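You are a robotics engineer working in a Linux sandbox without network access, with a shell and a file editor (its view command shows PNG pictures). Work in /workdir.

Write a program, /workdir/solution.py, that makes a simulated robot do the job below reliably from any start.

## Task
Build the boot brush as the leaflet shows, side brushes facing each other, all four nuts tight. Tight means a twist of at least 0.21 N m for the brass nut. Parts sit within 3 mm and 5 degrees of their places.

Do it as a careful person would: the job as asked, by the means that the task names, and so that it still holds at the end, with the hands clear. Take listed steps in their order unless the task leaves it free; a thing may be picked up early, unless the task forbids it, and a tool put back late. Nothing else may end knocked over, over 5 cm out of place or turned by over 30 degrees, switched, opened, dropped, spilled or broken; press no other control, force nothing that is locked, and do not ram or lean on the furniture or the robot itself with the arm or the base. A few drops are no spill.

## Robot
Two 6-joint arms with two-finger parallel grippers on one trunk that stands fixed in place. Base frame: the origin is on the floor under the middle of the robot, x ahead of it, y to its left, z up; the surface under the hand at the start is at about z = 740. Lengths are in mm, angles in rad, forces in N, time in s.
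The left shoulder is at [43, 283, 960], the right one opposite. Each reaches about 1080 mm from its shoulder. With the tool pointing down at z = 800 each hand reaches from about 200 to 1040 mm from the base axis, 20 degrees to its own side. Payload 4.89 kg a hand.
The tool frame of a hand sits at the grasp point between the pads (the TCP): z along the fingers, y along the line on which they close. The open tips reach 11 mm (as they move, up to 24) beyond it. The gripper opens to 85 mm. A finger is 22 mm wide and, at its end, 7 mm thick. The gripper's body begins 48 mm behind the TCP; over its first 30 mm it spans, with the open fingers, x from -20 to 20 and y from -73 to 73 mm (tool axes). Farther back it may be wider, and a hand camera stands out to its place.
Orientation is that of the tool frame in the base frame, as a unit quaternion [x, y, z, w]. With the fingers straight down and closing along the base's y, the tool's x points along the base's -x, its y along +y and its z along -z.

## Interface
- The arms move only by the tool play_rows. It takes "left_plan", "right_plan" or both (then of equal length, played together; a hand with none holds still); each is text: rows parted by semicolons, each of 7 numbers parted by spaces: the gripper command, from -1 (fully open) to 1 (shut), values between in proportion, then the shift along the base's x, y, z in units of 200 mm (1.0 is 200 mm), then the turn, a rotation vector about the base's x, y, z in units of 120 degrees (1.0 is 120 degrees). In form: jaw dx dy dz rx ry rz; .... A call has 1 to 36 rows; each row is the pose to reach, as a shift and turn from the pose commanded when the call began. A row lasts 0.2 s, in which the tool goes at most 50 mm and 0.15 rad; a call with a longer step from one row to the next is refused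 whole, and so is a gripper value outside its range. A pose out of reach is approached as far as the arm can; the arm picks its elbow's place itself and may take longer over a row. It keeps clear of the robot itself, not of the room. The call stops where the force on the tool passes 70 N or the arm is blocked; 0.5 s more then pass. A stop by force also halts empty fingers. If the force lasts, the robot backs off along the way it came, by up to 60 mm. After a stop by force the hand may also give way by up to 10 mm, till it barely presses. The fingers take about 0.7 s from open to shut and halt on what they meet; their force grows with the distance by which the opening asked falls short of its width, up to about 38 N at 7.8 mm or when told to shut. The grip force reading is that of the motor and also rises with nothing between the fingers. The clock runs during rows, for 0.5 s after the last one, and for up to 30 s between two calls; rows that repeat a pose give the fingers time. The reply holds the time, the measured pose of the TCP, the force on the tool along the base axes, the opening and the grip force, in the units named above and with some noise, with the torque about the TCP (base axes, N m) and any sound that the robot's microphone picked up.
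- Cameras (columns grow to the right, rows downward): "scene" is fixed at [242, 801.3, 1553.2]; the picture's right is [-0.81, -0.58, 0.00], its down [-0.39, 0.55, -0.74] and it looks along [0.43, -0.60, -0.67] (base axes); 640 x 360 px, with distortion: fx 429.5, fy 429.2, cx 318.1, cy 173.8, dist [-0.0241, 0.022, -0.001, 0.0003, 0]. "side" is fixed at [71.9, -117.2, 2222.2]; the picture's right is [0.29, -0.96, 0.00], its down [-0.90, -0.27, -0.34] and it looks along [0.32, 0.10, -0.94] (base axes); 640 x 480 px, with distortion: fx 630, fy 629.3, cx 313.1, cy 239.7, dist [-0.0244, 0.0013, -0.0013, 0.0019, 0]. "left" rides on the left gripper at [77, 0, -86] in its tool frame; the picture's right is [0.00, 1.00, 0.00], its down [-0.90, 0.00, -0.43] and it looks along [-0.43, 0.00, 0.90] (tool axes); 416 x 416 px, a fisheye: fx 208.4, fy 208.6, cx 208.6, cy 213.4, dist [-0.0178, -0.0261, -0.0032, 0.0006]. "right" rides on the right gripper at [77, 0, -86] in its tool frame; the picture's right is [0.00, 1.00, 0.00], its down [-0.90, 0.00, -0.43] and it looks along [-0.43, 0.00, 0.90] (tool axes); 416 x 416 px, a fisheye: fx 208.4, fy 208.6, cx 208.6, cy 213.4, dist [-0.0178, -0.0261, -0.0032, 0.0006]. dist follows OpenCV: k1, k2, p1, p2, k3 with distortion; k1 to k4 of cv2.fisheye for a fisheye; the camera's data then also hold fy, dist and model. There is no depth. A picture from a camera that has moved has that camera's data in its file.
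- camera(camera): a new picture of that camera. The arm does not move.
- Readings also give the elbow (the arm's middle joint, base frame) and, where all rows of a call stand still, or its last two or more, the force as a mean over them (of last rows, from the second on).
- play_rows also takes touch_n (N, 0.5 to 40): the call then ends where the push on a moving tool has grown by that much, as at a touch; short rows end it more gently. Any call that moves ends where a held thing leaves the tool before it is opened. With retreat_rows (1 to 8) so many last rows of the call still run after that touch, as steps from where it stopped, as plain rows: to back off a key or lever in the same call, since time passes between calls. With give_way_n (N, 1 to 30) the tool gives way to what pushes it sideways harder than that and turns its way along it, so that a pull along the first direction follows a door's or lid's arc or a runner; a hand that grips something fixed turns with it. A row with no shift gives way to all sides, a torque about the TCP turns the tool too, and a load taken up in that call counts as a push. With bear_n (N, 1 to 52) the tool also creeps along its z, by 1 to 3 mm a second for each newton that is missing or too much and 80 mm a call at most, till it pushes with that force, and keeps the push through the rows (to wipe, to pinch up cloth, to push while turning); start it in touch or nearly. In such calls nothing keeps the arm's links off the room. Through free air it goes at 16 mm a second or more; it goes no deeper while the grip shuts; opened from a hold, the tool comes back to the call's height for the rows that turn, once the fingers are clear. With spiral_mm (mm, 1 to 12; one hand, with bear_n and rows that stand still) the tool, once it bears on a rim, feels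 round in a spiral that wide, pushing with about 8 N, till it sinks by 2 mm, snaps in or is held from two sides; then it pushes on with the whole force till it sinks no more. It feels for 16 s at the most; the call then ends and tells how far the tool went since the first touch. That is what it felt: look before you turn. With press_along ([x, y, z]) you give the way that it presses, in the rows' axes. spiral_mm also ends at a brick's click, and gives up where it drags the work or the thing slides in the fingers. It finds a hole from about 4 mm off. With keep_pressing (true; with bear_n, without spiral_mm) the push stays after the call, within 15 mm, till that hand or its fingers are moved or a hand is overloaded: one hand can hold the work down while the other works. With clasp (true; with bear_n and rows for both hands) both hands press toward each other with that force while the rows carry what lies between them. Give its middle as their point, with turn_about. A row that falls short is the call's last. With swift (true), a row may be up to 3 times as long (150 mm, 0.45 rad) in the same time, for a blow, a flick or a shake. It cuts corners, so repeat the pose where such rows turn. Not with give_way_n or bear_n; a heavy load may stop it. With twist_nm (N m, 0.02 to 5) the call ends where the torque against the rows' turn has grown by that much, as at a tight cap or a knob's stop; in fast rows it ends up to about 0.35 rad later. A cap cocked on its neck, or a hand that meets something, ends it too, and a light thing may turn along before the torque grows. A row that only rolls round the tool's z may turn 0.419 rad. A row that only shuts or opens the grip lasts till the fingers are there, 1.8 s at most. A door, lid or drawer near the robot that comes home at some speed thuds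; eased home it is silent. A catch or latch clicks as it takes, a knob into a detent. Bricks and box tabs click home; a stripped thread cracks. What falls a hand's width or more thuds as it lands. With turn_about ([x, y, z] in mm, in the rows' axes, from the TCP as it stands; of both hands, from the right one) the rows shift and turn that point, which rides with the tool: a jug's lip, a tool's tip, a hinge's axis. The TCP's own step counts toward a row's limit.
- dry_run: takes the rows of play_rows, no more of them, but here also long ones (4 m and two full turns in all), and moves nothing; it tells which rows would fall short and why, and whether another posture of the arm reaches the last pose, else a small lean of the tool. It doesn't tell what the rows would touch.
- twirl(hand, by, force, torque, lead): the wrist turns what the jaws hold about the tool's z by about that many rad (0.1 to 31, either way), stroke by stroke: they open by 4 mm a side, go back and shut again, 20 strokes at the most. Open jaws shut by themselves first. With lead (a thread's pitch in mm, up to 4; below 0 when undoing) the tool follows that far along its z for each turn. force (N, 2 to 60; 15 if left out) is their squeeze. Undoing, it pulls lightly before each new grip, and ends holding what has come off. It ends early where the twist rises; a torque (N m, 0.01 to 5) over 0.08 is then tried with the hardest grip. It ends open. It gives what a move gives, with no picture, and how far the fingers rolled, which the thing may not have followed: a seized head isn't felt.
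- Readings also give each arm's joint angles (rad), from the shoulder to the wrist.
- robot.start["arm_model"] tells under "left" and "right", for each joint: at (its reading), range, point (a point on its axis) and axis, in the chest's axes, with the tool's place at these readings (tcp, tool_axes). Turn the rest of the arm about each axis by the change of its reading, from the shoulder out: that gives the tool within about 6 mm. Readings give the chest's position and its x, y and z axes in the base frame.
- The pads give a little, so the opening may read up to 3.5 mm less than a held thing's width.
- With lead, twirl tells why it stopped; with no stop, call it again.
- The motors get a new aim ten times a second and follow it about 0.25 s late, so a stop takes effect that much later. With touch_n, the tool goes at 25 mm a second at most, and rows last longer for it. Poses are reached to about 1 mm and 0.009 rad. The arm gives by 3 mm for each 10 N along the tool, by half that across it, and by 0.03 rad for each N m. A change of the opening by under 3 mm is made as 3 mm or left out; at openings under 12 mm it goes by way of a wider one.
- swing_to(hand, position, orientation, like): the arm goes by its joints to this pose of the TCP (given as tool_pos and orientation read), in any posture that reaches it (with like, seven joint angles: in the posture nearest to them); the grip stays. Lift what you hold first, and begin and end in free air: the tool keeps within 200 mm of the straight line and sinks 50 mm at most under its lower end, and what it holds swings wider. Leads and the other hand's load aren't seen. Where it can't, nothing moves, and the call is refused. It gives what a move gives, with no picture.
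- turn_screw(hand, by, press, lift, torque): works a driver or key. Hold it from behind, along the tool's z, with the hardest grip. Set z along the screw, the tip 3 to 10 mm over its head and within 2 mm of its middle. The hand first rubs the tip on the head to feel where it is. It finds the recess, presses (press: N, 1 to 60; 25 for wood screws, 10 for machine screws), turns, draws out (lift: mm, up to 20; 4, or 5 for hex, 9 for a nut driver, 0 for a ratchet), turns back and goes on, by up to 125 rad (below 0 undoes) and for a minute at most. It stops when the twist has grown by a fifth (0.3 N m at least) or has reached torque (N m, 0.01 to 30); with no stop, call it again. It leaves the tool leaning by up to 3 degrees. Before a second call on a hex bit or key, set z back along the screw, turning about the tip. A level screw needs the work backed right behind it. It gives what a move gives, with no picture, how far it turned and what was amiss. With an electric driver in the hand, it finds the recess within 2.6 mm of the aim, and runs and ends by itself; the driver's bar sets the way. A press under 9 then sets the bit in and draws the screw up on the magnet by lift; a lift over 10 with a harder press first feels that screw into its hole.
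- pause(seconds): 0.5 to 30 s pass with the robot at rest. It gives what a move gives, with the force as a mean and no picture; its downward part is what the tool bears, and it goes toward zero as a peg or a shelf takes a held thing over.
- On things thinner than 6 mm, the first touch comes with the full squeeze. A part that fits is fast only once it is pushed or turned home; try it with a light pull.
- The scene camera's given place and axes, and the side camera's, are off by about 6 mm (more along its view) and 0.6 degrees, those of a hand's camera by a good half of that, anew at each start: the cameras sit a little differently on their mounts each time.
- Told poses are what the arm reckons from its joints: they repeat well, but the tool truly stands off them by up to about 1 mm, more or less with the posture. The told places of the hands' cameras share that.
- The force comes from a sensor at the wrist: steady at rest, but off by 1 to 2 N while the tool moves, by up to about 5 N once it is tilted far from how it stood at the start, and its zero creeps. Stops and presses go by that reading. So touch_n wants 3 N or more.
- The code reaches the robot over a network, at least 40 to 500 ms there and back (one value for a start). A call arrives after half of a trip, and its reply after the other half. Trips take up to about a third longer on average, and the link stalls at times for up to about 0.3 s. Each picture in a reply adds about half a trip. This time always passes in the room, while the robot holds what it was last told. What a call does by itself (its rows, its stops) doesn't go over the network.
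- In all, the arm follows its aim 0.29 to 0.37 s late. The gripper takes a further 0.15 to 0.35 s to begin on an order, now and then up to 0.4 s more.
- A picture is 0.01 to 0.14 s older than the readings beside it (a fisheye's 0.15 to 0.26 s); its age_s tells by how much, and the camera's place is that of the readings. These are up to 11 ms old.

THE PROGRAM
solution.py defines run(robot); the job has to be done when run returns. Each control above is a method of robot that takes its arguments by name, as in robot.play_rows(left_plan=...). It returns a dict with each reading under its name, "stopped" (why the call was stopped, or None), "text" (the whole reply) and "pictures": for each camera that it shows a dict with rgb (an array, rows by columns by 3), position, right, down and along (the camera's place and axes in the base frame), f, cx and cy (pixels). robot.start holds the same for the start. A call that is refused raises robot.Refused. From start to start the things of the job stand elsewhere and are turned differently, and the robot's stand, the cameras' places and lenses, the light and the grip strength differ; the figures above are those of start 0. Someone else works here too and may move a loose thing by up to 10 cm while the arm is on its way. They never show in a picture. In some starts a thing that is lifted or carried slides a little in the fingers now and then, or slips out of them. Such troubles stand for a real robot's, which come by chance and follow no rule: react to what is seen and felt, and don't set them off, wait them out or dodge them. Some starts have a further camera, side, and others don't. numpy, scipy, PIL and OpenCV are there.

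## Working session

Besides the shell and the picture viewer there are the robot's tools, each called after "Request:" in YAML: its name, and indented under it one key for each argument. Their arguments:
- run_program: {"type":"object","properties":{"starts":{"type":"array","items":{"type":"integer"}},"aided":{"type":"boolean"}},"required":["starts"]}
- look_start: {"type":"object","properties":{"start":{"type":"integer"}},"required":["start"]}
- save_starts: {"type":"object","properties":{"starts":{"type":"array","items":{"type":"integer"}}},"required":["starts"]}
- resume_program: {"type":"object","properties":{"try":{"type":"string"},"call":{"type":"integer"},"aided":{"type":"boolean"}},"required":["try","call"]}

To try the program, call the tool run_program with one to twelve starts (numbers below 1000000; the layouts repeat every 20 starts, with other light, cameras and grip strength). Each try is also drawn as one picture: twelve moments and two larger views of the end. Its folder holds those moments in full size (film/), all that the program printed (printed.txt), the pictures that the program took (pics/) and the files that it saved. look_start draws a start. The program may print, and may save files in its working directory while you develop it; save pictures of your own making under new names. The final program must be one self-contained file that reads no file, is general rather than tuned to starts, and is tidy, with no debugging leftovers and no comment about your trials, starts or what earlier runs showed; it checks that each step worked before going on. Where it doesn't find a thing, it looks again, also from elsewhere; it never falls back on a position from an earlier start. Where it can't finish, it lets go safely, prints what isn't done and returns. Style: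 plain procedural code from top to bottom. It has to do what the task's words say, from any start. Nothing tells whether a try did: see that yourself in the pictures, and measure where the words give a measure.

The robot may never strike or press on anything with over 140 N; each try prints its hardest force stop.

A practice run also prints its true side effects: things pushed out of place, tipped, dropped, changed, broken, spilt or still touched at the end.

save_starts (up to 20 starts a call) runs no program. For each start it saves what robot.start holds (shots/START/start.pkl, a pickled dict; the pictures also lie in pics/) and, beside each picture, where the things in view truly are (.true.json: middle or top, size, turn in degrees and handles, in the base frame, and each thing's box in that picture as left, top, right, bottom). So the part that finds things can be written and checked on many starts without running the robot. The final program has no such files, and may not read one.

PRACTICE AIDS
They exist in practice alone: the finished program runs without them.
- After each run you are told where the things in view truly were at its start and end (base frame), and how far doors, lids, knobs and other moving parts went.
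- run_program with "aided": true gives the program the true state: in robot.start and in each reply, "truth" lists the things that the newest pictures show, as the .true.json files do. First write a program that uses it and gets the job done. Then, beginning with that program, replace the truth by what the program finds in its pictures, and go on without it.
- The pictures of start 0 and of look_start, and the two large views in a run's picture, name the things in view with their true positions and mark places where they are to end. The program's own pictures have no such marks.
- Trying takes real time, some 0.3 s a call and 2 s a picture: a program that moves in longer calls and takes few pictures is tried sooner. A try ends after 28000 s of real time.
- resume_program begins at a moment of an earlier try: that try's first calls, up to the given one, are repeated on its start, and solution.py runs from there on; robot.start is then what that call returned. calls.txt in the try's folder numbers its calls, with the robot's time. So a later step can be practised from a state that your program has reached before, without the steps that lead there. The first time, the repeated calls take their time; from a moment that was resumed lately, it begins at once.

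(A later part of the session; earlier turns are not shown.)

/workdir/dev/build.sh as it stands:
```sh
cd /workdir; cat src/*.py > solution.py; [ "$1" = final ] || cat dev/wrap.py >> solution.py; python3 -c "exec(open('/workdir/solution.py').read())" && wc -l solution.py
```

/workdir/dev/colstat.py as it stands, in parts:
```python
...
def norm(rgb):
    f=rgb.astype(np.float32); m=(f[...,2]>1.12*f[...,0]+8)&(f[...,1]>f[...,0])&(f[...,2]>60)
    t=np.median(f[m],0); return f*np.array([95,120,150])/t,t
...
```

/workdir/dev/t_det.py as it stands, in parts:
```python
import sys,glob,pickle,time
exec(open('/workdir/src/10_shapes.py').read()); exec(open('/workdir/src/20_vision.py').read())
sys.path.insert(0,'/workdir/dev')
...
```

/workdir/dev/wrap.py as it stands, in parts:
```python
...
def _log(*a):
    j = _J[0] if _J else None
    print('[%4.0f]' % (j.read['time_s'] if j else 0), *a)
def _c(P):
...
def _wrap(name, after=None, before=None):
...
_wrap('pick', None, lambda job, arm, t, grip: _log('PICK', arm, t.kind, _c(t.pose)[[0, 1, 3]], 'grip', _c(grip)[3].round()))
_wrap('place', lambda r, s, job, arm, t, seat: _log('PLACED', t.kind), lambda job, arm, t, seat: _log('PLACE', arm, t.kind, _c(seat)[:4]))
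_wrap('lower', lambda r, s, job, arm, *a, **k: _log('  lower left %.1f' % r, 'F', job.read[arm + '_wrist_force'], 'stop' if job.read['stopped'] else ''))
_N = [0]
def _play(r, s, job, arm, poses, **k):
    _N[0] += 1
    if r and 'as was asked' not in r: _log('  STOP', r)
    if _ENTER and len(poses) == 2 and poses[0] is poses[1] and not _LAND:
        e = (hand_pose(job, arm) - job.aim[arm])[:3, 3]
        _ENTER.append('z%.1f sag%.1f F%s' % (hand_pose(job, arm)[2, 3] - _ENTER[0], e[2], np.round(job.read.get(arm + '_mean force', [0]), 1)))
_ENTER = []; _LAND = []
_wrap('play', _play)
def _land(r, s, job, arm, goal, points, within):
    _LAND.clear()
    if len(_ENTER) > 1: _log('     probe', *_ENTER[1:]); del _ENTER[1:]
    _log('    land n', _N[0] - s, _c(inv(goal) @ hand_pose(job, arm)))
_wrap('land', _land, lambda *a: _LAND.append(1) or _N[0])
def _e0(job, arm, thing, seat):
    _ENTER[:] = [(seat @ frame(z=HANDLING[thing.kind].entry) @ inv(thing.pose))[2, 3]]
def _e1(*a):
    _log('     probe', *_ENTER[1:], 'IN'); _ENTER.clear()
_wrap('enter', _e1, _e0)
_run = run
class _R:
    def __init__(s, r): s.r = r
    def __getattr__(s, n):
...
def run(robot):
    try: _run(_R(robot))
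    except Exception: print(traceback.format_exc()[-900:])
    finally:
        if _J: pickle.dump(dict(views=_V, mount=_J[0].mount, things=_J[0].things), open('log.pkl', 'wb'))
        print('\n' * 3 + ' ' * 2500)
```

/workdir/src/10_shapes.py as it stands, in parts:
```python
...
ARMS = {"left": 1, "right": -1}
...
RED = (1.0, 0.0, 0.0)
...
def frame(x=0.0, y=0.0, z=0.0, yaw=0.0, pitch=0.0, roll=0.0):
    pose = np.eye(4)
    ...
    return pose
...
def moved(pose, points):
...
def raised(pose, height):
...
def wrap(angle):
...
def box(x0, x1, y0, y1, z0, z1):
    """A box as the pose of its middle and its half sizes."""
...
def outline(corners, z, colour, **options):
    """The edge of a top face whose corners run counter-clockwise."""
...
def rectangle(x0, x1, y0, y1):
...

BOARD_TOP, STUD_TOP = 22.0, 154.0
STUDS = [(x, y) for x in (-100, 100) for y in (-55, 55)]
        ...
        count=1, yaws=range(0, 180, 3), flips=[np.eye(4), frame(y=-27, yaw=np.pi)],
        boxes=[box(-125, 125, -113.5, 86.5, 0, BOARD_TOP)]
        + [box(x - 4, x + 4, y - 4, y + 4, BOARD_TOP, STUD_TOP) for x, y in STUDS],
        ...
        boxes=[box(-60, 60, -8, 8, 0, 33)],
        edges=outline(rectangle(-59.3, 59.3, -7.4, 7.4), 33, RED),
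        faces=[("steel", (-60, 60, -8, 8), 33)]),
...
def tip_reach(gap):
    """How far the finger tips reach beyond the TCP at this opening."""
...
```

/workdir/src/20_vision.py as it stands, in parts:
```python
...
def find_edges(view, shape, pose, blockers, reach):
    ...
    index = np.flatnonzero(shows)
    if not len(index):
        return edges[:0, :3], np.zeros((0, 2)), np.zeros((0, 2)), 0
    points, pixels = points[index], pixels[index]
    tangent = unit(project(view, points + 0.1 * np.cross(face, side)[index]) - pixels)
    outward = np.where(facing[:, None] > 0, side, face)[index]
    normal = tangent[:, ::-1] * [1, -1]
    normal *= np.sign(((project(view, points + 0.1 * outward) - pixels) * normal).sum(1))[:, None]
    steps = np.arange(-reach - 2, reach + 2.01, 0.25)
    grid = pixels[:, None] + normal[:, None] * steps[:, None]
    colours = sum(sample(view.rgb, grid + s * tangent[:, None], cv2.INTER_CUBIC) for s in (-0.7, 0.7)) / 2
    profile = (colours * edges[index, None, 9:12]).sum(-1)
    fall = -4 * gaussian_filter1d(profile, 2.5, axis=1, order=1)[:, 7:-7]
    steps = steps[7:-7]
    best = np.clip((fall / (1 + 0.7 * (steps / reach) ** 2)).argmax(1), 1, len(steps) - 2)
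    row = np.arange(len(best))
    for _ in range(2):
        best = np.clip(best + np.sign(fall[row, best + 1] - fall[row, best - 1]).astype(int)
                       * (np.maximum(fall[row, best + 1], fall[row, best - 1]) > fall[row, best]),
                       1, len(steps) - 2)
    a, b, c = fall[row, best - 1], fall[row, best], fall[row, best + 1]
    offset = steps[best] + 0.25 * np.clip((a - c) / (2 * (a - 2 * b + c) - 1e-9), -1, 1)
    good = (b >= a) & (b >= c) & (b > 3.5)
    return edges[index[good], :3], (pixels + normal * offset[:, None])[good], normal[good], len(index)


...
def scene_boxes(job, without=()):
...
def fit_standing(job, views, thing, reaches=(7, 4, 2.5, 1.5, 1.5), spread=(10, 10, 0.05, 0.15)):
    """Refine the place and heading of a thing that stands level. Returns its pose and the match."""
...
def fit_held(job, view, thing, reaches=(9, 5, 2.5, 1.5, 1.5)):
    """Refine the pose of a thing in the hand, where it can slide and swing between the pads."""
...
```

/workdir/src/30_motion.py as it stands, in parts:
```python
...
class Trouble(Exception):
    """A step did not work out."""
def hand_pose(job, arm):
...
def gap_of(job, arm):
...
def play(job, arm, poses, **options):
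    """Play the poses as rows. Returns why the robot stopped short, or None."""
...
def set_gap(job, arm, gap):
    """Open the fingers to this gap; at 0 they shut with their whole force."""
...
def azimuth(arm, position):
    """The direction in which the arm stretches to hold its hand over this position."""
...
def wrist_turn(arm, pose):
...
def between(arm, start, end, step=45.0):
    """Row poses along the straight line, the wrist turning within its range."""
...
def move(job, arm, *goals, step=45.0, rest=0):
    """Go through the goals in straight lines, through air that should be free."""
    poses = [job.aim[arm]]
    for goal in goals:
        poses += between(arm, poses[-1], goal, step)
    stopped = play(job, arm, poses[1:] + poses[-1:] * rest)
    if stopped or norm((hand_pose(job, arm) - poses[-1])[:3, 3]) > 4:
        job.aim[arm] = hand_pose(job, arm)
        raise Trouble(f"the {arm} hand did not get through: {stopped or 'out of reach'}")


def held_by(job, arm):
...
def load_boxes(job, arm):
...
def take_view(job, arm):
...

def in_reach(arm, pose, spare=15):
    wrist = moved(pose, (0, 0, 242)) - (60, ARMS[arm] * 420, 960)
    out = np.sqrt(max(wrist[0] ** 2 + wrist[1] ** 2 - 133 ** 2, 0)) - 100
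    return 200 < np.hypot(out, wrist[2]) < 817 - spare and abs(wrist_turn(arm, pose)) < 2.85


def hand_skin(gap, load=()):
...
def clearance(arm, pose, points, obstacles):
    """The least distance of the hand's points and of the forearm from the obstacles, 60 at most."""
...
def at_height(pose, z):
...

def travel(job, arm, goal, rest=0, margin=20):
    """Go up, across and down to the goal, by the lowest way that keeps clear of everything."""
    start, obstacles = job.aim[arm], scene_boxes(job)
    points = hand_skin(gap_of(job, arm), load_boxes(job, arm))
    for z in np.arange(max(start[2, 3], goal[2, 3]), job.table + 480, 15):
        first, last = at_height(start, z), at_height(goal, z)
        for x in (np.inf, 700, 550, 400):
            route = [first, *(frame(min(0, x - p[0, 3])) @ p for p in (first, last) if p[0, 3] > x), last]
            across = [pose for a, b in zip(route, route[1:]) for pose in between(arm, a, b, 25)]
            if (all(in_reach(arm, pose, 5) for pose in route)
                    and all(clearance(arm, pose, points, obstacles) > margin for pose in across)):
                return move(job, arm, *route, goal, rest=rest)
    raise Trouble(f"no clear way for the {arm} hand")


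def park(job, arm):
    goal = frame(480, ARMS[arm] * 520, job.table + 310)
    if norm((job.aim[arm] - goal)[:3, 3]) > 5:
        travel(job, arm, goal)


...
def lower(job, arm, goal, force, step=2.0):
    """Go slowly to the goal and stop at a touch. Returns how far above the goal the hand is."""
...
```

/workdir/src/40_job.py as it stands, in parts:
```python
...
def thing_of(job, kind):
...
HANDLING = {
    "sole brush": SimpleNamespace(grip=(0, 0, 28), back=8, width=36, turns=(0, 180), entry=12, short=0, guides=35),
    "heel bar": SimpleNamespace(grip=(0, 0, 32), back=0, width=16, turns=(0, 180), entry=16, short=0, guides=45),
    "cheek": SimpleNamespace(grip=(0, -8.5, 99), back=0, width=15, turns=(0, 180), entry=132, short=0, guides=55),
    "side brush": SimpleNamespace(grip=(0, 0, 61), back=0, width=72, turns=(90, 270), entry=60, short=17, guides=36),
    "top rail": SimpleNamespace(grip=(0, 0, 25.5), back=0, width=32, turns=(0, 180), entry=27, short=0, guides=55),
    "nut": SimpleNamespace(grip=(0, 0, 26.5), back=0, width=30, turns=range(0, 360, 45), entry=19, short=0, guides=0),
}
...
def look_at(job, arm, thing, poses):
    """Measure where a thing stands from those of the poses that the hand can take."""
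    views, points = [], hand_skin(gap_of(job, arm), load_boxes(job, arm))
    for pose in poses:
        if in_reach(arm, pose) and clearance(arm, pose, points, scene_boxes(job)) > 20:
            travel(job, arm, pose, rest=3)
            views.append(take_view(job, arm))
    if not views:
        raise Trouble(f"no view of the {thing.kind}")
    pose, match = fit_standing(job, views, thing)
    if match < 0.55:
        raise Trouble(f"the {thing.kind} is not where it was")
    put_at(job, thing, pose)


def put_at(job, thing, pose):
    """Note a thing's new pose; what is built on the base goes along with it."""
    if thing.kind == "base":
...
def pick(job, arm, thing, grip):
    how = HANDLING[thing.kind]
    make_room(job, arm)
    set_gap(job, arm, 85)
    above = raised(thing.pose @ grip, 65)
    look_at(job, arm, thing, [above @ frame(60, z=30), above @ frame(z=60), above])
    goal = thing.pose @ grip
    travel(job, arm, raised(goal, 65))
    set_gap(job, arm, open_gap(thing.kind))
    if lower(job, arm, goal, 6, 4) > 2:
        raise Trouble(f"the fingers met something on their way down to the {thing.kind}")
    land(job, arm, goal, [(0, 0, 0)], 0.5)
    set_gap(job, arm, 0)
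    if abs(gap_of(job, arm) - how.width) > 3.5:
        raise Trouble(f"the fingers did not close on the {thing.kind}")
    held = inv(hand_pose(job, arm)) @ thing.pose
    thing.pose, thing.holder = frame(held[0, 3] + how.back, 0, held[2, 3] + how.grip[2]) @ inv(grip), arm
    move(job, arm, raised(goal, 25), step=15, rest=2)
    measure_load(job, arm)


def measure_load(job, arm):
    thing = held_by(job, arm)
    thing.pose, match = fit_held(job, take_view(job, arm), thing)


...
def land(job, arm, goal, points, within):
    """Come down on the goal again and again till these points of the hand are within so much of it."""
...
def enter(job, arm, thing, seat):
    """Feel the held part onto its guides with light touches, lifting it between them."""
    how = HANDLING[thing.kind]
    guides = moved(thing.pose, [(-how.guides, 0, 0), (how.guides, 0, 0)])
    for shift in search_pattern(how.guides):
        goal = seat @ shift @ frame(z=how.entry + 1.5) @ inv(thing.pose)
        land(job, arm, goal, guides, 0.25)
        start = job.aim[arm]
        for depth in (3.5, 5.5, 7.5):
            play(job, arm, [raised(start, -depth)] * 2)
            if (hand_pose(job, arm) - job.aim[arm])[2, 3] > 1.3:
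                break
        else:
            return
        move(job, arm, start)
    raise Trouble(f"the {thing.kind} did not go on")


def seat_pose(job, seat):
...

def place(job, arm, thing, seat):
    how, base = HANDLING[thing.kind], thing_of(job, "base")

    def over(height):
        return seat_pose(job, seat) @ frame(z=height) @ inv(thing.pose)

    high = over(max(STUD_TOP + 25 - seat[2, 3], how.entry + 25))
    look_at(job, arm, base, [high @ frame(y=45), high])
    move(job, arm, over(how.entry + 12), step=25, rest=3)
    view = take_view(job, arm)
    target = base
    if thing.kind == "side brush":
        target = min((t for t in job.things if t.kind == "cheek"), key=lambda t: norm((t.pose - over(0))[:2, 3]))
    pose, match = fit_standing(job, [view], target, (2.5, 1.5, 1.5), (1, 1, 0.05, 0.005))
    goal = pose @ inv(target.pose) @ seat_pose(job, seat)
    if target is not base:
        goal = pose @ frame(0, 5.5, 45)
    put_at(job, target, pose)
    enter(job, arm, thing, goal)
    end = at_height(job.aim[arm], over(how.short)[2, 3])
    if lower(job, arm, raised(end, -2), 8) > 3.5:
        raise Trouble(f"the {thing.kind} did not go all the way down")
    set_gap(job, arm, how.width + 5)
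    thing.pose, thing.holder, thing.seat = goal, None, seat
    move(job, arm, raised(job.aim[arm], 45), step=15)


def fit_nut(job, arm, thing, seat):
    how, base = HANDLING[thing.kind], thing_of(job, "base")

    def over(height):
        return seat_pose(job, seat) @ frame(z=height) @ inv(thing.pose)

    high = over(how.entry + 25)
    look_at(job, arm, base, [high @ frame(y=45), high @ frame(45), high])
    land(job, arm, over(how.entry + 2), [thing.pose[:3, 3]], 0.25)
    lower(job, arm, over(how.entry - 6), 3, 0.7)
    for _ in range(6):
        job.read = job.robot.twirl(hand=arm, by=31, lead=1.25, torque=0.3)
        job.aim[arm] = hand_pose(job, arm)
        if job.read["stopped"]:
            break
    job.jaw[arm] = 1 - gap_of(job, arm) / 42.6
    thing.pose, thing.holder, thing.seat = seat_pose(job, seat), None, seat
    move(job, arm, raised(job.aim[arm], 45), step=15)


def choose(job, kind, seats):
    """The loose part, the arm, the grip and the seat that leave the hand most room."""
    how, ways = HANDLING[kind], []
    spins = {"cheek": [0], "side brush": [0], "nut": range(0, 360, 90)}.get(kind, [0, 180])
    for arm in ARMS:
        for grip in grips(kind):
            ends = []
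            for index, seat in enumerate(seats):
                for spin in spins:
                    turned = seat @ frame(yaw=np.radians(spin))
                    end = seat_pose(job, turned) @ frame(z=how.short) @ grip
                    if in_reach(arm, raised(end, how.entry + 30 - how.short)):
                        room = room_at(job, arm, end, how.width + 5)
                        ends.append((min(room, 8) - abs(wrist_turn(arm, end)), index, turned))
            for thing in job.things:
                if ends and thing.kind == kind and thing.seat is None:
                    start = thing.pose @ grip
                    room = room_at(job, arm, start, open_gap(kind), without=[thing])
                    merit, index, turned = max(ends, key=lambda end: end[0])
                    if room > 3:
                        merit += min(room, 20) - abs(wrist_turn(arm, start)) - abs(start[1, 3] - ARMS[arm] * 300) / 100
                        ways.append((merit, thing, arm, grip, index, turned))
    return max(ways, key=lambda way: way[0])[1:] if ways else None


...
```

```bash
cd /workdir && python3 - <<'E'
s=open('src/40_job.py').read()
s=s.replace('''    if lower(job, arm, raised(end, -2), 8) > 3.5:
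        raise Trouble(f"the {thing.kind} did not go all the way down")
''','''    lower(job, arm, raised(end, -2), 8)
    if not how.short:
        for k in range(4):
            play(job, arm, [raised(job.aim[arm], -2)] * 3)
            print("push", hand_pose(job, arm)[2, 3] - end[2, 3], job.read[arm + "_mean force"], job.read["text"].split("chest axes")[1].split("\\n")[1:], [l for l in job.read["text"].split("\\n") if "sound" in l])
        play(job, arm, [hand_pose(job, arm)] * 2)
''')
open('src/40_job.py','w').write(s)
E
sh dev/build.sh; cat > dev/pr.sh <<'E'
d=$(ls -d /workdir/runs/*_start$1 | tail -1); cut -c1-${2:-230} $d/printed.txt | grep -v '^\s*$'
E
```

```text
1022 solution.py
```

Request:
run_program:
  starts: [0]

```text
start 0: the program ran to its end; ended at 716 s after 491 calls; force stops 0; side effects: boot cheek is still touched; picture: runs/011_start0/film.png
truly, at the start (base frame, mm): boot brush base middle [633.0, 89.0, 817.0], turned -90.0 degrees; sole brush middle [448.0, 237.0, 760.0], turned 97.0 degrees; sole brush middle [612.0, 318.0, 760.0], turned -88.0 degrees; sole brush middle [705.0, 301.0, 760.0], turned 5.0 degrees; heel bar middle [668.0, 477.0, 757.0], turned 135.0 degrees; wooden cheek middle [662.0, -230.0, 792.0], turned 98.0 degrees; side brush middle [479.0, -174.0, 769.0], turned 114.0 degrees; top rail middle [730.0, -399.0, 744.0], turned -35.0 degrees; wooden cheek middle [507.0, 377.0, 792.0], turned -55.0 degrees; side brush middle [722.0, -149.0, 769.0], turned 103.0 degrees; top rail middle [901.0, 450.0, 744.0], turned 177.0 degrees; brass nut middle [476.0, -306.0, 747.0], turned 42.0 degrees; brass nut middle [594.0, -163.0, 747.0], turned -101.0 degrees; brass nut middle [478.0, -3.0,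 747.0], turned -80.0 degrees; brass nut middle [497.0, -56.0, 747.0], turned -21.0 degrees; boot brush leaflet middle [890.0, 90.0, 873.0], turned -89.0 degrees
truly, at the end (base frame, mm): boot brush base middle [633.0, 89.0, 817.0], turned -90.0 degrees; sole brush middle [700.0, 89.0, 784.0], turned -90.0 degrees; sole brush middle [595.0, 90.0, 784.0], turned -90.0 degrees; sole brush middle [647.0, 90.0, 784.0], turned -90.0 degrees; heel bar middle [550.0, 89.0, 781.0], turned 90.0 degrees; wooden cheek middle [662.0, -230.0, 818.0], turned 98.0 degrees; side brush middle [479.0, -174.0, 769.0], turned 114.0 degrees; top rail middle [730.0, -399.0, 744.0], turned -35.0 degrees; wooden cheek middle [646.0, -10.0, 816.0], turned -90.0 degrees; side brush middle [722.0, -149.0, 769.0], turned 103.0 degrees; top rail middle [901.0, 450.0, 744.0], turned 177.0 degrees; brass nut middle [476.0, -306.0, 747.0], turned 42.0 degrees; brass nut middle [594.0, -163.0, 747.0], turned -101.0 degrees; brass nut middle [478.0, -3.0, 747.0], turned -80.0 degrees; brass nut middle [497.0, -56.0, 747.0], turned -21.0 degrees; boot brush leaflet middle [890.0, 90.0, 873.0], turned -89.0 degrees
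```

```bash
cd /workdir && sh dev/pr.sh 0 400 | tail -n +5 | cut -c1-330
```

```text
[ 102] PICK left sole brush [705.43 301.14   4.88] grip 0.0
[ 123]   fit sole brush v [24, 25, 26] d [-0.85 -0.05 -0.    0.28] m 0.90
[ 130]   lower left -0.0 F [0.0, 0.2, 0.5] 
[ 132]     land n 1 [ 0.17  0.25 -0.    0.12  0.    0.  ]
[ 135]   held sole brush v 27 d [ 1.08 -0.02  0.18  0.02  0.02 -0.  ] m 0.82 gap 36.0
[ 135] PLACE left sole brush [ 0.  0. 22.  0.]
[ 143]   fit base v [28, 29] d [ 0.22  0.26 -0.   -0.08] m 0.99
[ 146]   fit base v [30] d [-0.17 -0.12  0.01  0.2 ] m 0.96
[ 155]     land n 7 [-0.13  0.14 -0.22  0.24 -0.06  0.08]
[ 159]      probe z-2.1 sag-0.1 F[0] z-4.1 sag-0.1 F[0] z-6.4 sag-0.4 F[0] IN
[ 161]   lower left 4.1 F [0.0, -0.3, 1.3] stop
push 2.0849579482747913 [0.73, -1.6, 4.75] [] []
push 2.0849579482747913 [-2.1, 1.03, 9.49] [] []
push 2.0849579482747913 [-3.33, 1.67, 14.08] [] []
push 1.9849579482747686 [-4.48, 2.23, 18.56] [] []
[ 170] PLACED sole brush
[ 170] PICK left sole brush [611.76 318.43  91.63] grip 180.0
[ 181]   fit sole brush v [31, 32, 33] d [ 1.46 -0.96 -0.    0.15] m 0.88
[ 188]   lower left 0.1 F [-0.5, 0.0, 0.5] 
[ 194]     land n 4 [-0.37 -0.01 -0.   -0.16  0.   -0.16]
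[ 197]   held sole brush v 34 d [ 2.58  0.22  0.05 -0.11 -0.07  0.02] m 0.75 gap 36.0
[ 197] PLACE left sole brush [  0. -52.  22. 180.]
[ 203]   fit base v [35, 36] d [-0.18 -0.03 -0.   -0.08] m 0.93
[ 205]   fit base v [37] d [0.17 0.06 0.01 0.11] m 0.89
[ 212]     land n 5 [-0.26  0.04 -0.15  0.01  0.09 -0.3 ]
[ 216]      probe z-1.9 sag0.1 F[0] z-3.6 sag0.4 F[0] z-5.5 sag0.5 F[0] IN
[ 218]   lower left 3.6 F [0.5, -0.4, 1.8] stop
push 1.6496010610845815 [1.1, -2.41, 4.92] [] []
push 1.6496010610845815 [-0.04, -1.9, 9.64] [] []
push 1.6496010610845815 [-1.18, -1.37, 14.1] [] []
push 1.6496010610845815 [-2.39, -0.74, 18.88] [] []
[ 227] PLACED sole brush
[ 227] PICK left sole brush [448.27 237.34  97.02] grip 0.0
[ 240]   fit sole brush v [38, 39] d [ 0.    0.11 -0.   -0.47] m 0.81
[ 247]   lower left -0.5 F [-0.1, -0.3, -0.2] 
[ 249]     land n 2 [ 0.11 -0.16  0.61 -0.06  0.09 -0.24]
[ 253]   held sole brush v 40 d [ 0.31 -0.05  0.35  0.03  0.14 -0.01] m 0.68 gap 36.0
[ 253] PLACE left sole brush [ 0. 52. 22.  0.]
[ 264]   fit base v [41, 42] d [ 0.31 -0.17 -0.   -0.35] m 0.99
[ 267]   fit base v [43] d [-0.14  0.44  0.    0.23] m 1.00
[ 270]     land n 2 [ 0.07 -0.07  0.02 -0.13  0.06 -0.25]
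[ 273]      probe z-1.8 sag0.2 F[0] z-4.0 sag0.0 F[0] z-6.1 sag-0.1 F[0] IN
[ 275]   lower left 3.8 F [0.1, 0.2, 0.7] stop
push 1.824402442269502 [-1.37, 0.62, 4.87] [] []
push 1.824402442269502 [-2.56, 1.17, 9.05] [] []
push 1.824402442269502 [-3.71, 1.71, 13.04] [] []
push 1.724402442269593 [-5.02, 2.31, 17.39] [] []
[ 285] PLACED sole brush
[ 285] PICK left heel bar [666.97 476.94 135.2 ] grip 180.0
[ 295]   fit heel bar v [44, 45, 46] d [-0.63 -1.23 -0.   -0.57] m 0.92
[ 302]   lower left 0.1 F [0.1, 0.0, 1.0] 
[ 305]     land n 2 [-0.3   0.45 -0.19  0.23 -0.42  0.18]
[ 308]   held heel bar v 47 d [-2.55 -0.03  0.28  0.02  0.03 -0.  ] m 0.53 gap 15.8
[ 308] PLACE left heel bar [  0. -97.  22. 180.]
[ 314]   fit base v [48, 49] d [-0.18 -0.46  0.    0.03] m 0.94
[ 317]   fit base v [50] d [ 0.   -0.43  0.    0.03] m 0.89
[ 324]     land n 5 [-0.03  0.29  0.77 -0.04 -0.13  0.  ]
[ 332]      probe z2.2 sag4.2 F[0]
[ 332]     land n 5 [ 0.27 -0.01  0.67 -0.04 -0.13  0.  ]
[ 344]      probe z2.1 sag4.1 F[0]
[ 344]     land n 7 [ 0.28 -0.09  0.37 -0.12 -0.13  0.  ]
[ 351]      probe z1.9 sag3.9 F[0]
[ 351]     land n 4 [-0.22 -0.19  0.57 -0.12 -0.13  0.  ]
[ 357]      probe z2.1 sag4.1 F[0]
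[ 357]     land n 3 [-0.13 -0.1   0.37 -0.12 -0.05  0.08]
[ 367]      probe z1.9 sag3.9 F[0]
[ 367]     land n 6 [-0.03  0.17  0.37 -0.12 -0.13  0.  ]
[ 374]      probe z1.9 sag3.9 F[0]
[ 374]     land n 4 [ 0.17  0.07  0.57 -0.12 -0.05  0.08]
[ 390]      probe z2.1 sag4.1 F[0]
[ 390]     land n 10 [-0.13  0.22  0.47 -0.33  0.03  0.16]
[ 399]      probe z2.0 sag4.0 F[0]
[ 399]     land n 6 [ 0.07  0.06  0.47 -0.24  0.03  0.16]
[ 407]      probe z2.0 sag4.0 F[0]
[ 407]     land n 4 [ 0.27 -0.11  0.57 -0.04  0.03 -0.  ]
[ 413]      probe z2.1 sag4.1 F[0]
[ 413]     land n 3 [-0.05 -0.21  0.57 -0.04  0.03 -0.  ]
[ 424]      probe z2.1 sag4.1 F[0]
[ 424]     land n 7 [ 0.05 -0.37  0.37 -0.04  0.03 -0.  ]
[ 431]      probe z1.9 sag3.9 F[0]
[ 431]     land n 4 [ 0.21 -0.16  0.37 -0.04  0.03 -0.  ]
[ 446]      probe z1.9 sag3.9 F[0]
[ 446]     land n 10 [-0.39 -0.4   0.37 -0.12  0.11  0.08]
[ 456]      probe z1.8 sag3.8 F[0]
[ 456]     land n 6 [ 0.27  0.2   0.57 -0.12  0.19 -0.  ]
[ 465]      probe z2.0 sag4.0 F[0]
[ 465]     land n 5 [-0.4  -0.11  0.37 -0.12 -0.29  0.33]
[ 471]      probe z1.8 sag3.8 F[0]
[ 471]     land n 3 [-0.21 -0.05  0.37 -0.12 -0.13  0.32]
[ 481]      probe z1.9 sag3.9 F[0]
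[ 481]     land n 6 [-0.16 -0.05  0.27 -0.12 -0.21  0.24]
[ 495]      probe z1.8 sag3.8 F[0]
[ 495]     land n 9 [ 0.24 -0.02  0.17 -0.12 -0.13  0.16]
[ 500]      probe z1.7 sag3.7 F[0]
[ 500]     land n 2 [-0.13 -0.04  0.47 -0.05 -0.05  0.24]
[ 503]      probe z2.0 sag4.0 F[0]
[ 503]     land n 1 [-0.13 -0.07  0.47  0.13 -0.05  0.24]
[ 517]      probe z2.0 sag4.0 F[0]
[ 517]     land n 9 [ 0.27 -0.22  0.07  0.04 -0.05  0.24]
[ 520]      probe z1.0 sag3.0 F[0]
[ 520]     land n 1 [-0.    0.06 -0.03  0.04 -0.05  0.24]
[ 526]      probe z0.9 sag2.9 F[0]
[ 526]     land n 3 [ 0.   -0.31  0.37  0.04 -0.05  0.24]
[ 536]      probe z1.9 sag3.9 F[0]
[ 536]     land n 6 [-0.02 -0.05  0.27  0.04 -0.05  0.24]
[ 544]      probe z1.8 sag3.8 F[0]
[ 544]     land n 5 [-0.02 -0.35  0.47  0.04 -0.05  0.24]
[ 549]      probe z2.0 sag4.0 F[0]
[ 549]     land n 2 [-0.24 -0.09  0.47  0.04 -0.05  0.24]
[ 552]      probe z2.0 sag4.0 F[0]
[ 552]     land n 1 [-0.04 -0.12  0.47  0.04 -0.05  0.24]
[ 562]      probe z1.8 sag3.8 F[0]
[ 562]     land n 6 [ 0.17  0.1   0.37  0.04 -0.05  0.24]
[ 568]      probe z1.9 sag3.9 F[0]
[ 568]     land n 3 [ 0.05 -0.38  0.37  0.04 -0.05  0.24]
[ 577]      probe z1.9 sag3.9 F[0]
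[ 577]     land n 5 [ 0.04 -0.11  0.47  0.04 -0.05  0.24]
[ 584]      probe z2.0 sag4.0 F[0]
[ 584]     land n 4 [-0.04  0.14  0.57  0.04 -0.05  0.24]
[ 595]      probe z2.1 sag4.1 F[0]
[ 595]     land n 7 [ 0.06  0.04  0.27  0.04 -0.05  0.24]
[ 604]      probe z1.8 sag3.8 F[0]
[ 604]     land n 5 [ 0.29 -0.02  0.57  0.04 -0.05  0.24]
[ 612]      probe z2.1 sag4.1 F[0]
[ 612]     land n 4 [-0.01  0.1  -0.23  0.04 -0.05  0.24]
[ 615]      probe z-2.5 sag-0.5 F[0] z-3.6 sag0.4 F[0] z-6.5 sag-0.5 F[0] IN
[ 617]   lower left 3.8 F [-0.8, 0.4, 0.7] stop
push 1.7683929880316782 [-0.42, 0.33, 2.94] [] []
push 1.7683929880316782 [-1.52, 0.94, 7.96] [] []
push 1.7683929880316782 [-2.67, 1.57, 12.7] [] []
push 1.7683929880316782 [-3.89, 2.24, 17.62] [] []
[ 627] PLACED heel bar
[ 627] PICK left cheek [506.07 376.89  34.47] grip 0.0
[ 640]   fit cheek v [51, 52, 53] d [ 0.3  -0.15 -0.01 -0.01] m 1.00
[ 648]   lower left -0.5 F [0.2, 0.4, 0.7] 
[ 649]     land n 1 [ 0.03  0.07 -0.27 -0.01 -0.04 -0.25]
[ 652]   held cheek v 54 d [ 0.57 -0.04 -0.35 -0.01 -0.05 -0.  ] m 0.94 gap 14.8
[ 652] PLACE left cheek [100.   0.  22.  90.]
[ 658]   fit base v [55, 56] d [-0.25  0.07 -0.    0.01] m 0.99
[ 660]   fit base v [57] d [ 0.04  0.31 -0.   -0.03] m 0.97
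[ 671]     land n 8 [-0.03  0.16 -0.15  0.01 -0.16 -0.23]
[ 674]      probe z-1.7 sag0.3 F[0] z-3.4 sag0.6 F[0] z-6.0 sag-0.0 F[0] IN
[ 690]   lower left 3.5 F [-2.1, 0.7, 5.7] 
push 1.4506979353443512 [-0.09, -1.31, 8.67] [] []
push 1.4506979353443512 [-3.11, 1.4, 13.17] [] []
push 1.4506979353443512 [-1.92, -0.14, 16.64] [] []
push 1.3506979353443285 [-2.74, 0.23, 20.67] [] []
[ 699] PLACED cheek
[ 699] PICK left cheek [ 661.86 -230.23 -172.3 ] grip 180.0
[ 704]   fit cheek v [58] d [-0.57 -0.2  -0.01 -0.23] m 0.98
[ 712]   lower left -0.4 F [0.5, -0.4, 0.3] 
[ 713]     land n 1 [-0.16 -0.45 -0.18  0.21 -0.11 -0.12]
[ 716]   held cheek v 59 d [ 0.3  -0.   -0.22 -0.03 -0.03  0.01] m 0.99 gap 14.8
[ 716] PLACE left cheek [-100.    0.   22.  -90.]
Traceback (most recent call last):
  File "solution.py", line 1018, in run
    try: _run(_R(robot))
         ~~~~^^^^^^^^^^^
  File "solution.py", line 942, in run
    (fit_nut if kind == "nut" else place)(job, arm, thing, seat)
    ~~~~~~~~~~~~~~~~~~~~~~~~~~~~~~~~~~~~~^^^^^^^^^^^^^^^^^^^^^^^
  File "solution.py", line 963, in g
    r = f(*a, **k)
  File "solution.py", line 846, in place
    look_at(job, arm, base, [high @ frame(y=45), high])
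    ~~~~~~~^^^^^^^^^^^^^^^^^^^^^^^^^^^^^^^^^^^^^^^^^^^^
  File "solution.py", line 748, in look_at
    travel(job, arm, pose, rest=3)
    ~~~~~~^^^^^^^^^^^^^^^^^^^^^^^^
  File "solution.py", line 655, in travel
    raise Trouble(f"no clear way for the {arm} hand")
<run_path>.Trouble: no clear way for the left hand
```

```bash
cd /workdir && python3 - <<'E'
s=open('src/10_shapes.py').read()
s=s.replace("BOARD_TOP, STUD_TOP = 22.0, 154.0","BOARD_TOP, STUD_TOP = 24.0, 154.0")
s=s.replace("box(-125, 125, -113.5, 86.5, 0, BOARD_TOP)]","box(-125, 125, -113.5, 86.5, 0, BOARD_TOP - 2), box(-123, 123, -111.5, 84.5, 0, BOARD_TOP)]",1) if False else s
s=s.replace("outline(rectangle(-59.3, 59.3, -7.4, 7.4), 33, RED)","outline(rectangle(-59.3, 59.3, -7.4, 7.4), 33, RED, spacing=1.5)")
open('src/10_shapes.py','w').write(s)
s=open('src/20_vision.py').read()
s=s.replace('''    steps = np.arange(-reach - 2, reach + 2.01, 0.25)''','''    blur = max(0.65, reach / 3.5)
    rim = int(10 * blur) + 1
    steps = np.arange(-4 * reach - rim, 4 * reach + rim + 1) / 4''')
s=s.replace('''    fall = -4 * gaussian_filter1d(profile, 2.5, axis=1, order=1)[:, 7:-7]
    steps = steps[7:-7]''','''    fall = -4 * gaussian_filter1d(profile, 4 * blur, axis=1, order=1)[:, rim - 1:1 - rim]
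    steps = steps[rim - 1:1 - rim]''')
s=s.replace("(b > 3.5)","(b * blur > 2.3)")
open('src/20_vision.py','w').write(s)

s=open('src/30_motion.py').read()
a=s.index('def travel('); b=s.index('def park(')
s=s[:a]+'''def lowest_level(job, arm, start, end, low, points):
    """The lowest height from low up at which the hand gets from start to end with room to spare."""
    obstacles = scene_boxes(job)
    for z in np.arange(low, job.table + 480, 15):
        first, last = at_height(start, z), at_height(end, z)
        if not (in_reach(arm, first, 5) and in_reach(arm, last, 5)):
            break
        if all(clearance(arm, pose, points, obstacles) > 20 for pose in between(arm, first, last, 25)):
            return z
    return None


def travel(job, arm, goal, rest=0):
    """Go up, across and down to the goal, if need be by way of a place nearer to the robot."""
    start, points = job.aim[arm], hand_skin(gap_of(job, arm), load_boxes(job, arm))
    if norm((goal - start)[:2]) < 1.5:
        return move(job, arm, goal, rest=rest)
    z = lowest_level(job, arm, start, goal, max(start[2, 3], goal[2, 3]), points)
    if z:
        return move(job, arm, at_height(start, z), at_height(goal, z), goal, rest=rest)
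    for x in (650, 500, 380):
        for y in (start[1, 3], goal[1, 3], ARMS[arm] * 250):
            hub = frame(x, y, 0, azimuth(arm, (x, y)) + (wrist_turn(arm, start) + wrist_turn(arm, goal)) / 2)
            z = lowest_level(job, arm, start, hub, start[2, 3], points)
            then = z and lowest_level(job, arm, hub, goal, goal[2, 3], points)
            if then:
                return move(job, arm, at_height(start, z), at_height(hub, z), at_height(hub, then),
                            at_height(goal, then), goal, rest=rest)
    raise Trouble(f"no clear way for the {arm} hand")


'''+s[b:]
s=s.replace('''def in_reach(arm, pose, spare=15):
    wrist = moved(pose, (0, 0, 242)) - (60, ARMS[arm] * 420, 960)
    out = np.sqrt(max(wrist[0] ** 2 + wrist[1] ** 2 - 133 ** 2, 0)) - 100
    return 200 < np.hypot(out, wrist[2]) < 817 - spare and abs(wrist_turn(arm, pose)) < 2.85
''','''def stretch(arm, pose):
    """How far the wrist is from the shoulder when the hand has this pose."""
    wrist = moved(pose, (0, 0, 242)) - (60, ARMS[arm] * 420, 960)
    return np.hypot(np.sqrt(max(wrist[0] ** 2 + wrist[1] ** 2 - 133 ** 2, 0)) - 100, wrist[2])


def in_reach(arm, pose, spare=15):
    return 150 < stretch(arm, pose) < 817 - spare and abs(wrist_turn(arm, pose)) < 2.85
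''')
s=s.replace('''    for goal in goals:
        poses += between(arm, poses[-1], goal, step)
''','''    for goal in goals:
        if len(poses) == 1 or not np.allclose(goal, poses[-1]):
            poses += between(arm, poses[-1], goal, step)
''')
open('src/30_motion.py','w').write(s)

s=open('src/40_job.py').read()
s=s.replace("entry=12,","entry=10,").replace("entry=132,","entry=130,").replace("entry=27,","entry=25,").replace("entry=19,","entry=17,")
s=s.replace('''    put_at(job, thing, pose)


def put_at''','''    put_at(job, thing, pose)
    return views


def put_at''')
s=s.replace('''        land(job, arm, goal, guides, 0.25)
        start = job.aim[arm]
        for depth in (3.5, 5.5, 7.5):
            play(job, arm, [raised(start, -depth)] * 2)
            if (hand_pose(job, arm) - job.aim[arm])[2, 3] > 1.3:''','''        land(job, arm, goal, guides, 0.3)
        start = job.aim[arm]
        for depth in (3.2, 5, 7.5):
            play(job, arm, [raised(start, -depth)] * 2)
            if (hand_pose(job, arm) - job.aim[arm])[2, 3] > 2.2:''')
a=s.index('def place('); b=s.index('def fit_nut(')
s=s[:a]+'''def press(job, arm, goal, force):
    """Bear down toward the goal with about this force. Returns how far above it the hand stays."""
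    lower(job, arm, raised(goal, -1), 8)
    for _ in range(12):
        give = (hand_pose(job, arm) - job.aim[arm])[2, 3]
        if give > 0.3 * force or hand_pose(job, arm)[2, 3] < goal[2, 3] - 3:
            break
        play(job, arm, [raised(job.aim[arm], -2)] * 2)
    play(job, arm, [at_height(job.aim[arm], hand_pose(job, arm)[2, 3] - 0.5)])
    return hand_pose(job, arm)[2, 3] - goal[2, 3]


def place(job, arm, thing, seat):
    how, base = HANDLING[thing.kind], thing_of(job, "base")

    def over(height):
        return seat_pose(job, seat) @ frame(z=height) @ inv(thing.pose)

    high = over(max(STUD_TOP + 25 - seat[2, 3], how.entry + 25))
    views = look_at(job, arm, base, [high @ frame(y=45), high])
    move(job, arm, over(how.entry + 12), step=25, rest=3)
    views.append(take_view(job, arm))
    measure_load(job, arm, views[-1])
    target = base
    if thing.kind == "side brush":
        target = min((t for t in job.things if t.kind == "cheek"), key=lambda t: norm((t.pose - over(0))[:2, 3]))
    pose, match = fit_standing(job, views, target, (2.5, 1.5, 1.5), (1, 1, 0.05, 0.005))
    goal = pose @ inv(target.pose) @ seat_pose(job, seat)
    if target is not base:
        goal = pose @ frame(0, 5.5, 45)
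    put_at(job, target, pose)
    enter(job, arm, thing, goal)
    end = at_height(job.aim[arm], over(how.short)[2, 3])
    if (lower(job, arm, end, 8) if how.short else press(job, arm, end, 12)) > 2:
        raise Trouble(f"the {thing.kind} did not go all the way down")
    set_gap(job, arm, how.width + 5)
    thing.pose, thing.holder, thing.seat = goal, None, seat
    move(job, arm, raised(job.aim[arm], 45), step=15)
    if how.short:
        set_gap(job, arm, 0)
        take_view(job, arm)
        press(job, arm, at_height(job.aim[arm], goal[2, 3] + 60 + tip_reach(0)), 12)
        move(job, arm, raised(job.aim[arm], 45), step=15)


'''+s[b:]
s=s.replace('''    move(job, arm, raised(goal, 25), step=15, rest=2)
    measure_load(job, arm)


def measure_load(job, arm):
    thing = held_by(job, arm)
    thing.pose, match = fit_held(job, take_view(job, arm), thing)
''','''    move(job, arm, raised(goal, 25), step=15, rest=2)
    thing.pose = measure_load(job, arm, take_view(job, arm))


def measure_load(job, arm, view):
    thing = held_by(job, arm)
    return fit_held(job, view, thing)[0]
''')
s=s.replace("ends.append((min(room, 8) - abs(wrist_turn(arm, end)), index, turned))","ends.append((min(room, 8) - strain(arm, raised(end, how.entry)), index, turned))")
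s=s.replace("merit += min(room, 20) - abs(wrist_turn(arm, start)) - abs(start[1, 3] - ARMS[arm] * 300) / 100","merit += min(room, 12) - strain(arm, raised(start, 100))")
s=s.replace('''def choose(''','''def strain(arm, pose):
    """How awkward a pose is for the arm."""
    return 0.7 * abs(wrist_turn(arm, pose)) + max(0, stretch(arm, pose) - 650) / 25


def choose(''')
open('src/40_job.py','w').write(s)

s=open('dev/wrap.py').read()
a=s.index("_N = [0]"); b=s.index("_run = run")
s=s[:a]+'''_N = [0]
def _play(r, s, job, arm, poses, **k):
    _N[0] += 1
    if r and 'as was asked' not in r: _log('  STOP', r)
    if _ENTER and len(poses) == 2 and poses[0] is poses[1] and not _LAND:
        _ENTER[-1] = _ENTER[-1].split('>')[0] + '>%.1f' % (hand_pose(job, arm)[2, 3] - _ENTER[0])
_ENTER = []; _LAND = []
_wrap('play', _play)
def _land(r, s, job, arm, goal, points, within):
    _LAND.clear()
    if _ENTER:
        e = _c(inv(_G[0]) @ hand_pose(job, arm)); _ENTER.append('(%.1f %.1f %.1f n%d)' % (e[0], e[1], e[3], _N[0] - s))
_wrap('land', _land, lambda *a: _LAND.append(1) or _N[0])
_G = []
_enter = enter
def enter(job, arm, thing, seat):
    _G[:] = [seat @ frame(z=HANDLING[thing.kind].entry) @ inv(thing.pose)]; _ENTER[:] = [_G[0][2, 3]]
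    try: return _enter(job, arm, thing, seat)
    finally:
        _log('  probes', len(_ENTER) - 1, *(_ENTER[1:] if len(_ENTER) < 6 else _ENTER[1:3] + ['..'] + _ENTER[-2:])); _ENTER.clear()
_wrap('press', lambda r, s, job, arm, *a: _log('  press left %.1f' % r))
'''+s[b:]
s=s.replace("_wrap('lower', lambda r, s, job, arm, *a, **k: _log('  lower left %.1f' % r, 'F', job.read[arm + '_wrist_force'], 'stop' if job.read['stopped'] else ''))","_wrap('lower', lambda r, s, job, arm, *a, **k: r > 1.6 and _log('  lower left %.1f' % r, 'F', job.read[arm + '_wrist_force'], 'stop' if job.read['stopped'] else ''))")
s=s.replace("_wrap('place', lambda r, s, job, arm, t, seat: _log('PLACED', t.kind),","_wrap('place', None,")
s=s.replace("traceback.format_exc()[-900:]","traceback.format_exc()[-450:]")
open('dev/wrap.py','w').write(s)
E
sh dev/build.sh
```

```text
1067 solution.py
```

Request:
run_program:
  starts: [0]

```text
start 0: the program ran to its end; ended at 541 s after 326 calls; force stops 0; side effects: boot side is still touched; picture: runs/012_start0/film.png
truly, at the start (base frame, mm): boot brush base middle [633.0, 89.0, 817.0], turned -90.0 degrees; sole brush middle [448.0, 237.0, 760.0], turned 97.0 degrees; sole brush middle [612.0, 318.0, 760.0], turned -88.0 degrees; sole brush middle [705.0, 301.0, 760.0], turned 5.0 degrees; heel bar middle [668.0, 477.0, 757.0], turned 135.0 degrees; wooden cheek middle [662.0, -230.0, 792.0], turned 98.0 degrees; side brush middle [479.0, -174.0, 769.0], turned 114.0 degrees; top rail middle [730.0, -399.0, 744.0], turned -35.0 degrees; wooden cheek middle [507.0, 377.0, 792.0], turned -55.0 degrees; side brush middle [722.0, -149.0, 769.0], turned 103.0 degrees; top rail middle [901.0, 450.0, 744.0], turned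 177.0 degrees; brass nut middle [476.0, -306.0, 747.0], turned 42.0 degrees; brass nut middle [594.0, -163.0, 747.0], turned -101.0 degrees; brass nut middle [478.0, -3.0, 747.0], turned -80.0 degrees; brass nut middle [497.0, -56.0, 747.0], turned -21.0 degrees; boot brush leaflet middle [890.0, 90.0, 873.0], turned -89.0 degrees
truly, at the end (base frame, mm): boot brush base middle [633.0, 89.0, 817.0], turned -90.0 degrees; sole brush middle [699.0, 90.0, 784.0], turned -90.0 degrees; sole brush middle [595.0, 90.0, 784.0], turned 90.0 degrees; sole brush middle [646.0, 90.0, 784.0], turned -90.0 degrees; heel bar middle [550.0, 89.0, 781.0], turned 90.0 degrees; wooden cheek middle [647.0, 189.0, 816.0], turned 90.0 degrees; side brush middle [647.0, 167.0, 838.0], turned 89.0 degrees; top rail middle [730.0, -399.0, 744.0], turned -35.0 degrees; wooden cheek middle [646.0, -10.0, 816.0], turned -90.0 degrees; side brush middle [646.0, 14.0, 949.0], turned -90.0 degrees; top rail middle [901.0, 450.0, 744.0], turned 177.0 degrees; brass nut middle [476.0, -306.0, 747.0], turned 42.0 degrees; brass nut middle [594.0, -163.0, 747.0], turned -101.0 degrees; brass nut middle [478.0, -3.0, 747.0], turned -80.0 degrees; brass nut middle [497.0, -56.0, 747.0], turned -21.0 degrees; boot brush leaflet middle [890.0, 90.0, 873.0], turned -89.0 degrees
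```

```bash
cd /workdir && sh dev/pr.sh 0 420 | tail -n +5 | grep -v "fit base"
```

```text
[  99] PICK left sole brush [705.88 300.78   5.17] grip 0.0
[ 121]   fit sole brush v [24, 25, 26] d [-2.2   0.42 -0.    0.04] m 0.91
[ 132]   held sole brush v 27 d [ 1.93 -0.06  0.24  0.02  0.03 -0.  ] m 0.61 gap 36.0
[ 132] PLACE left sole brush [ 0.  0. 24.  0.]
[ 143]   held sole brush v 30 d [ 2.57 -0.01  0.19  0.   -0.05 -0.  ] m 0.46 gap 36.0
[ 148]   probes 1 (-0.1 -0.1 0.0 n1)>-6.2
[ 152]   press left 0.3
[ 156] PICK left sole brush [611.82 318.23  91.97] grip 0.0
[ 168]   fit sole brush v [31, 32] d [ 0.   -0.94 -0.    0.2 ] m 0.80
[ 178]   held sole brush v 33 d [ 0.11 -0.1   0.25  0.02  0.03 -0.01] m 0.75 gap 36.0
[ 178] PLACE left sole brush [  0. -52.  24.   0.]
[ 192]   held sole brush v 36 d [ 2.37  0.02  0.18 -0.02 -0.06  0.  ] m 0.57 gap 36.0
[ 198]   probes 1 (-0.2 0.1 -0.2 n2)>-6.0
[ 202]   press left 0.4
[ 205] PICK left sole brush [447.49 236.94  96.62] grip 0.0
[ 218]   fit sole brush v [37, 38] d [ 0.   -1.17 -0.    0.19] m 0.87
[ 229]   held sole brush v 39 d [ 1.05  0.05  0.32 -0.01  0.07  0.  ] m 0.54 gap 36.0
[ 229] PLACE left sole brush [ 0. 52. 24.  0.]
[ 243]   held sole brush v 42 d [ 1.55 -0.01  0.15  0.   -0.03 -0.  ] m 0.61 gap 36.0
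[ 258]   probes 1 (-0.3 0.2 -0.2 n9)>-6.0
[ 263]   press left 0.2
[ 266] PICK left heel bar [666.97 476.72 135.1 ] grip 180.0
[ 276]   fit heel bar v [43, 44, 45] d [-1.06 -1.67 -0.01 -0.25] m 0.90
[ 292]   held heel bar v 46 d [-0.55  0.24  1.45 -0.08  0.33 -0.  ] m 0.97 gap 15.8
[ 292] PLACE left heel bar [  0. -97.  24. 180.]
[ 301]   held heel bar v 49 d [-0.55  0.09  1.59 -0.01  0.36 -0.  ] m 0.90 gap 15.8
[ 309]   probes 1 (0.3 -0.1 -0.1 n4)>-6.3
[ 312]   lower left 2.3 F [0.2, 0.5, 0.9] stop
[ 315]   press left 1.3
[ 319] PICK left cheek [506.21 376.92  34.53] grip 0.0
[ 331]   fit cheek v [50, 51, 52] d [ 0.21 -0.03 -0.01  0.06] m 1.00
[ 342]   held cheek v 53 d [-0.08  0.2  -0.53 -0.07 -0.16 -0.01] m 0.96 gap 14.8
[ 342] PLACE left cheek [100.   0.  24.  90.]
[ 350]   held cheek v 56 d [-0.09  0.04 -0.08  0.01 -0.01 -0.  ] m 0.97 gap 14.8
[ 356]   probes 1 (-0.5 -0.1 0.1 n2)>-6.2
[ 375]   press left -0.7
[ 378] PICK left cheek [ 661.88 -230.   -172.36] grip 180.0
[ 383]   fit cheek v [57] d [-0.36 -0.09 -0.   -0.09] m 0.99
[ 399]   held cheek v 58 d [ 0.38  0.32 -0.37 -0.15 -0.12 -0.  ] m 1.00 gap 15.1
[ 399] PLACE left cheek [-100.    0.   24.  -90.]
[ 410]   held cheek v 61 d [ 0.02 -0.04 -0.01  0.05  0.06  0.  ] m 0.86 gap 14.8
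[ 420]   probes 1 (0.0 -0.1 -0.2 n5)>-6.0
[ 439]   press left -0.2
[ 442] PICK left side brush [ 470.99 -159.96 -156.06] grip 90.0
[ 452]   fit side brush v [62, 63, 64] d [-1.9  -0.41  0.    0.16] m 0.79
[ 466]   held side brush v 65 d [ 0.7   0.11 -0.15  0.   -0.37  0.03] m 0.71 gap 72.0
[ 466] PLACE left side brush [-94.5   0.   69.  -90. ]
[ 474]   held side brush v 68 d [-0.28 -0.07  0.28 -0.04  0.15 -0.  ] m 0.46 gap 72.0
[ 474]   fit cheek v [66, 67, 68] d [ 0.11  3.62 -0.01  0.02] m 0.76
[ 483]   probes 1 (-0.1 -0.3 0.0 n4)>-5.7
[ 502]   press left -0.8
[ 503] PICK right side brush [ 717.37 -133.52 -167.97] grip 90.0
[ 518]   fit side brush v [70, 71, 72] d [-0.88 -0.14 -0.01  0.69] m 0.76
[ 531]   held side brush v 73 d [-0.01  0.01 -0.34 -0.02 -0.54  0.01] m 0.74 gap 72.0
[ 531] PLACE right side brush [94.5  0.  69.  90. ]
in run
    (fit_nut if kind == "nut" else place)(job, arm, thing, seat)
    ~~~~~~~~~~~~~~~~~~~~~~~~~~~~~~~~~~~~~^^^^^^^^^^^^^^^^^^^^^^^
  File "solution.py", line 1006, in g
    r = f(*a, **k)
  File "solution.py", line 882, in place
    views = look_at(job, arm, base, [high @ frame(y=45), high])
  File "solution.py", line 777, in look_at
    raise Trouble(f"the {thing.kind} is not where it was")
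<run_path>.Trouble: the base is not where it was
```

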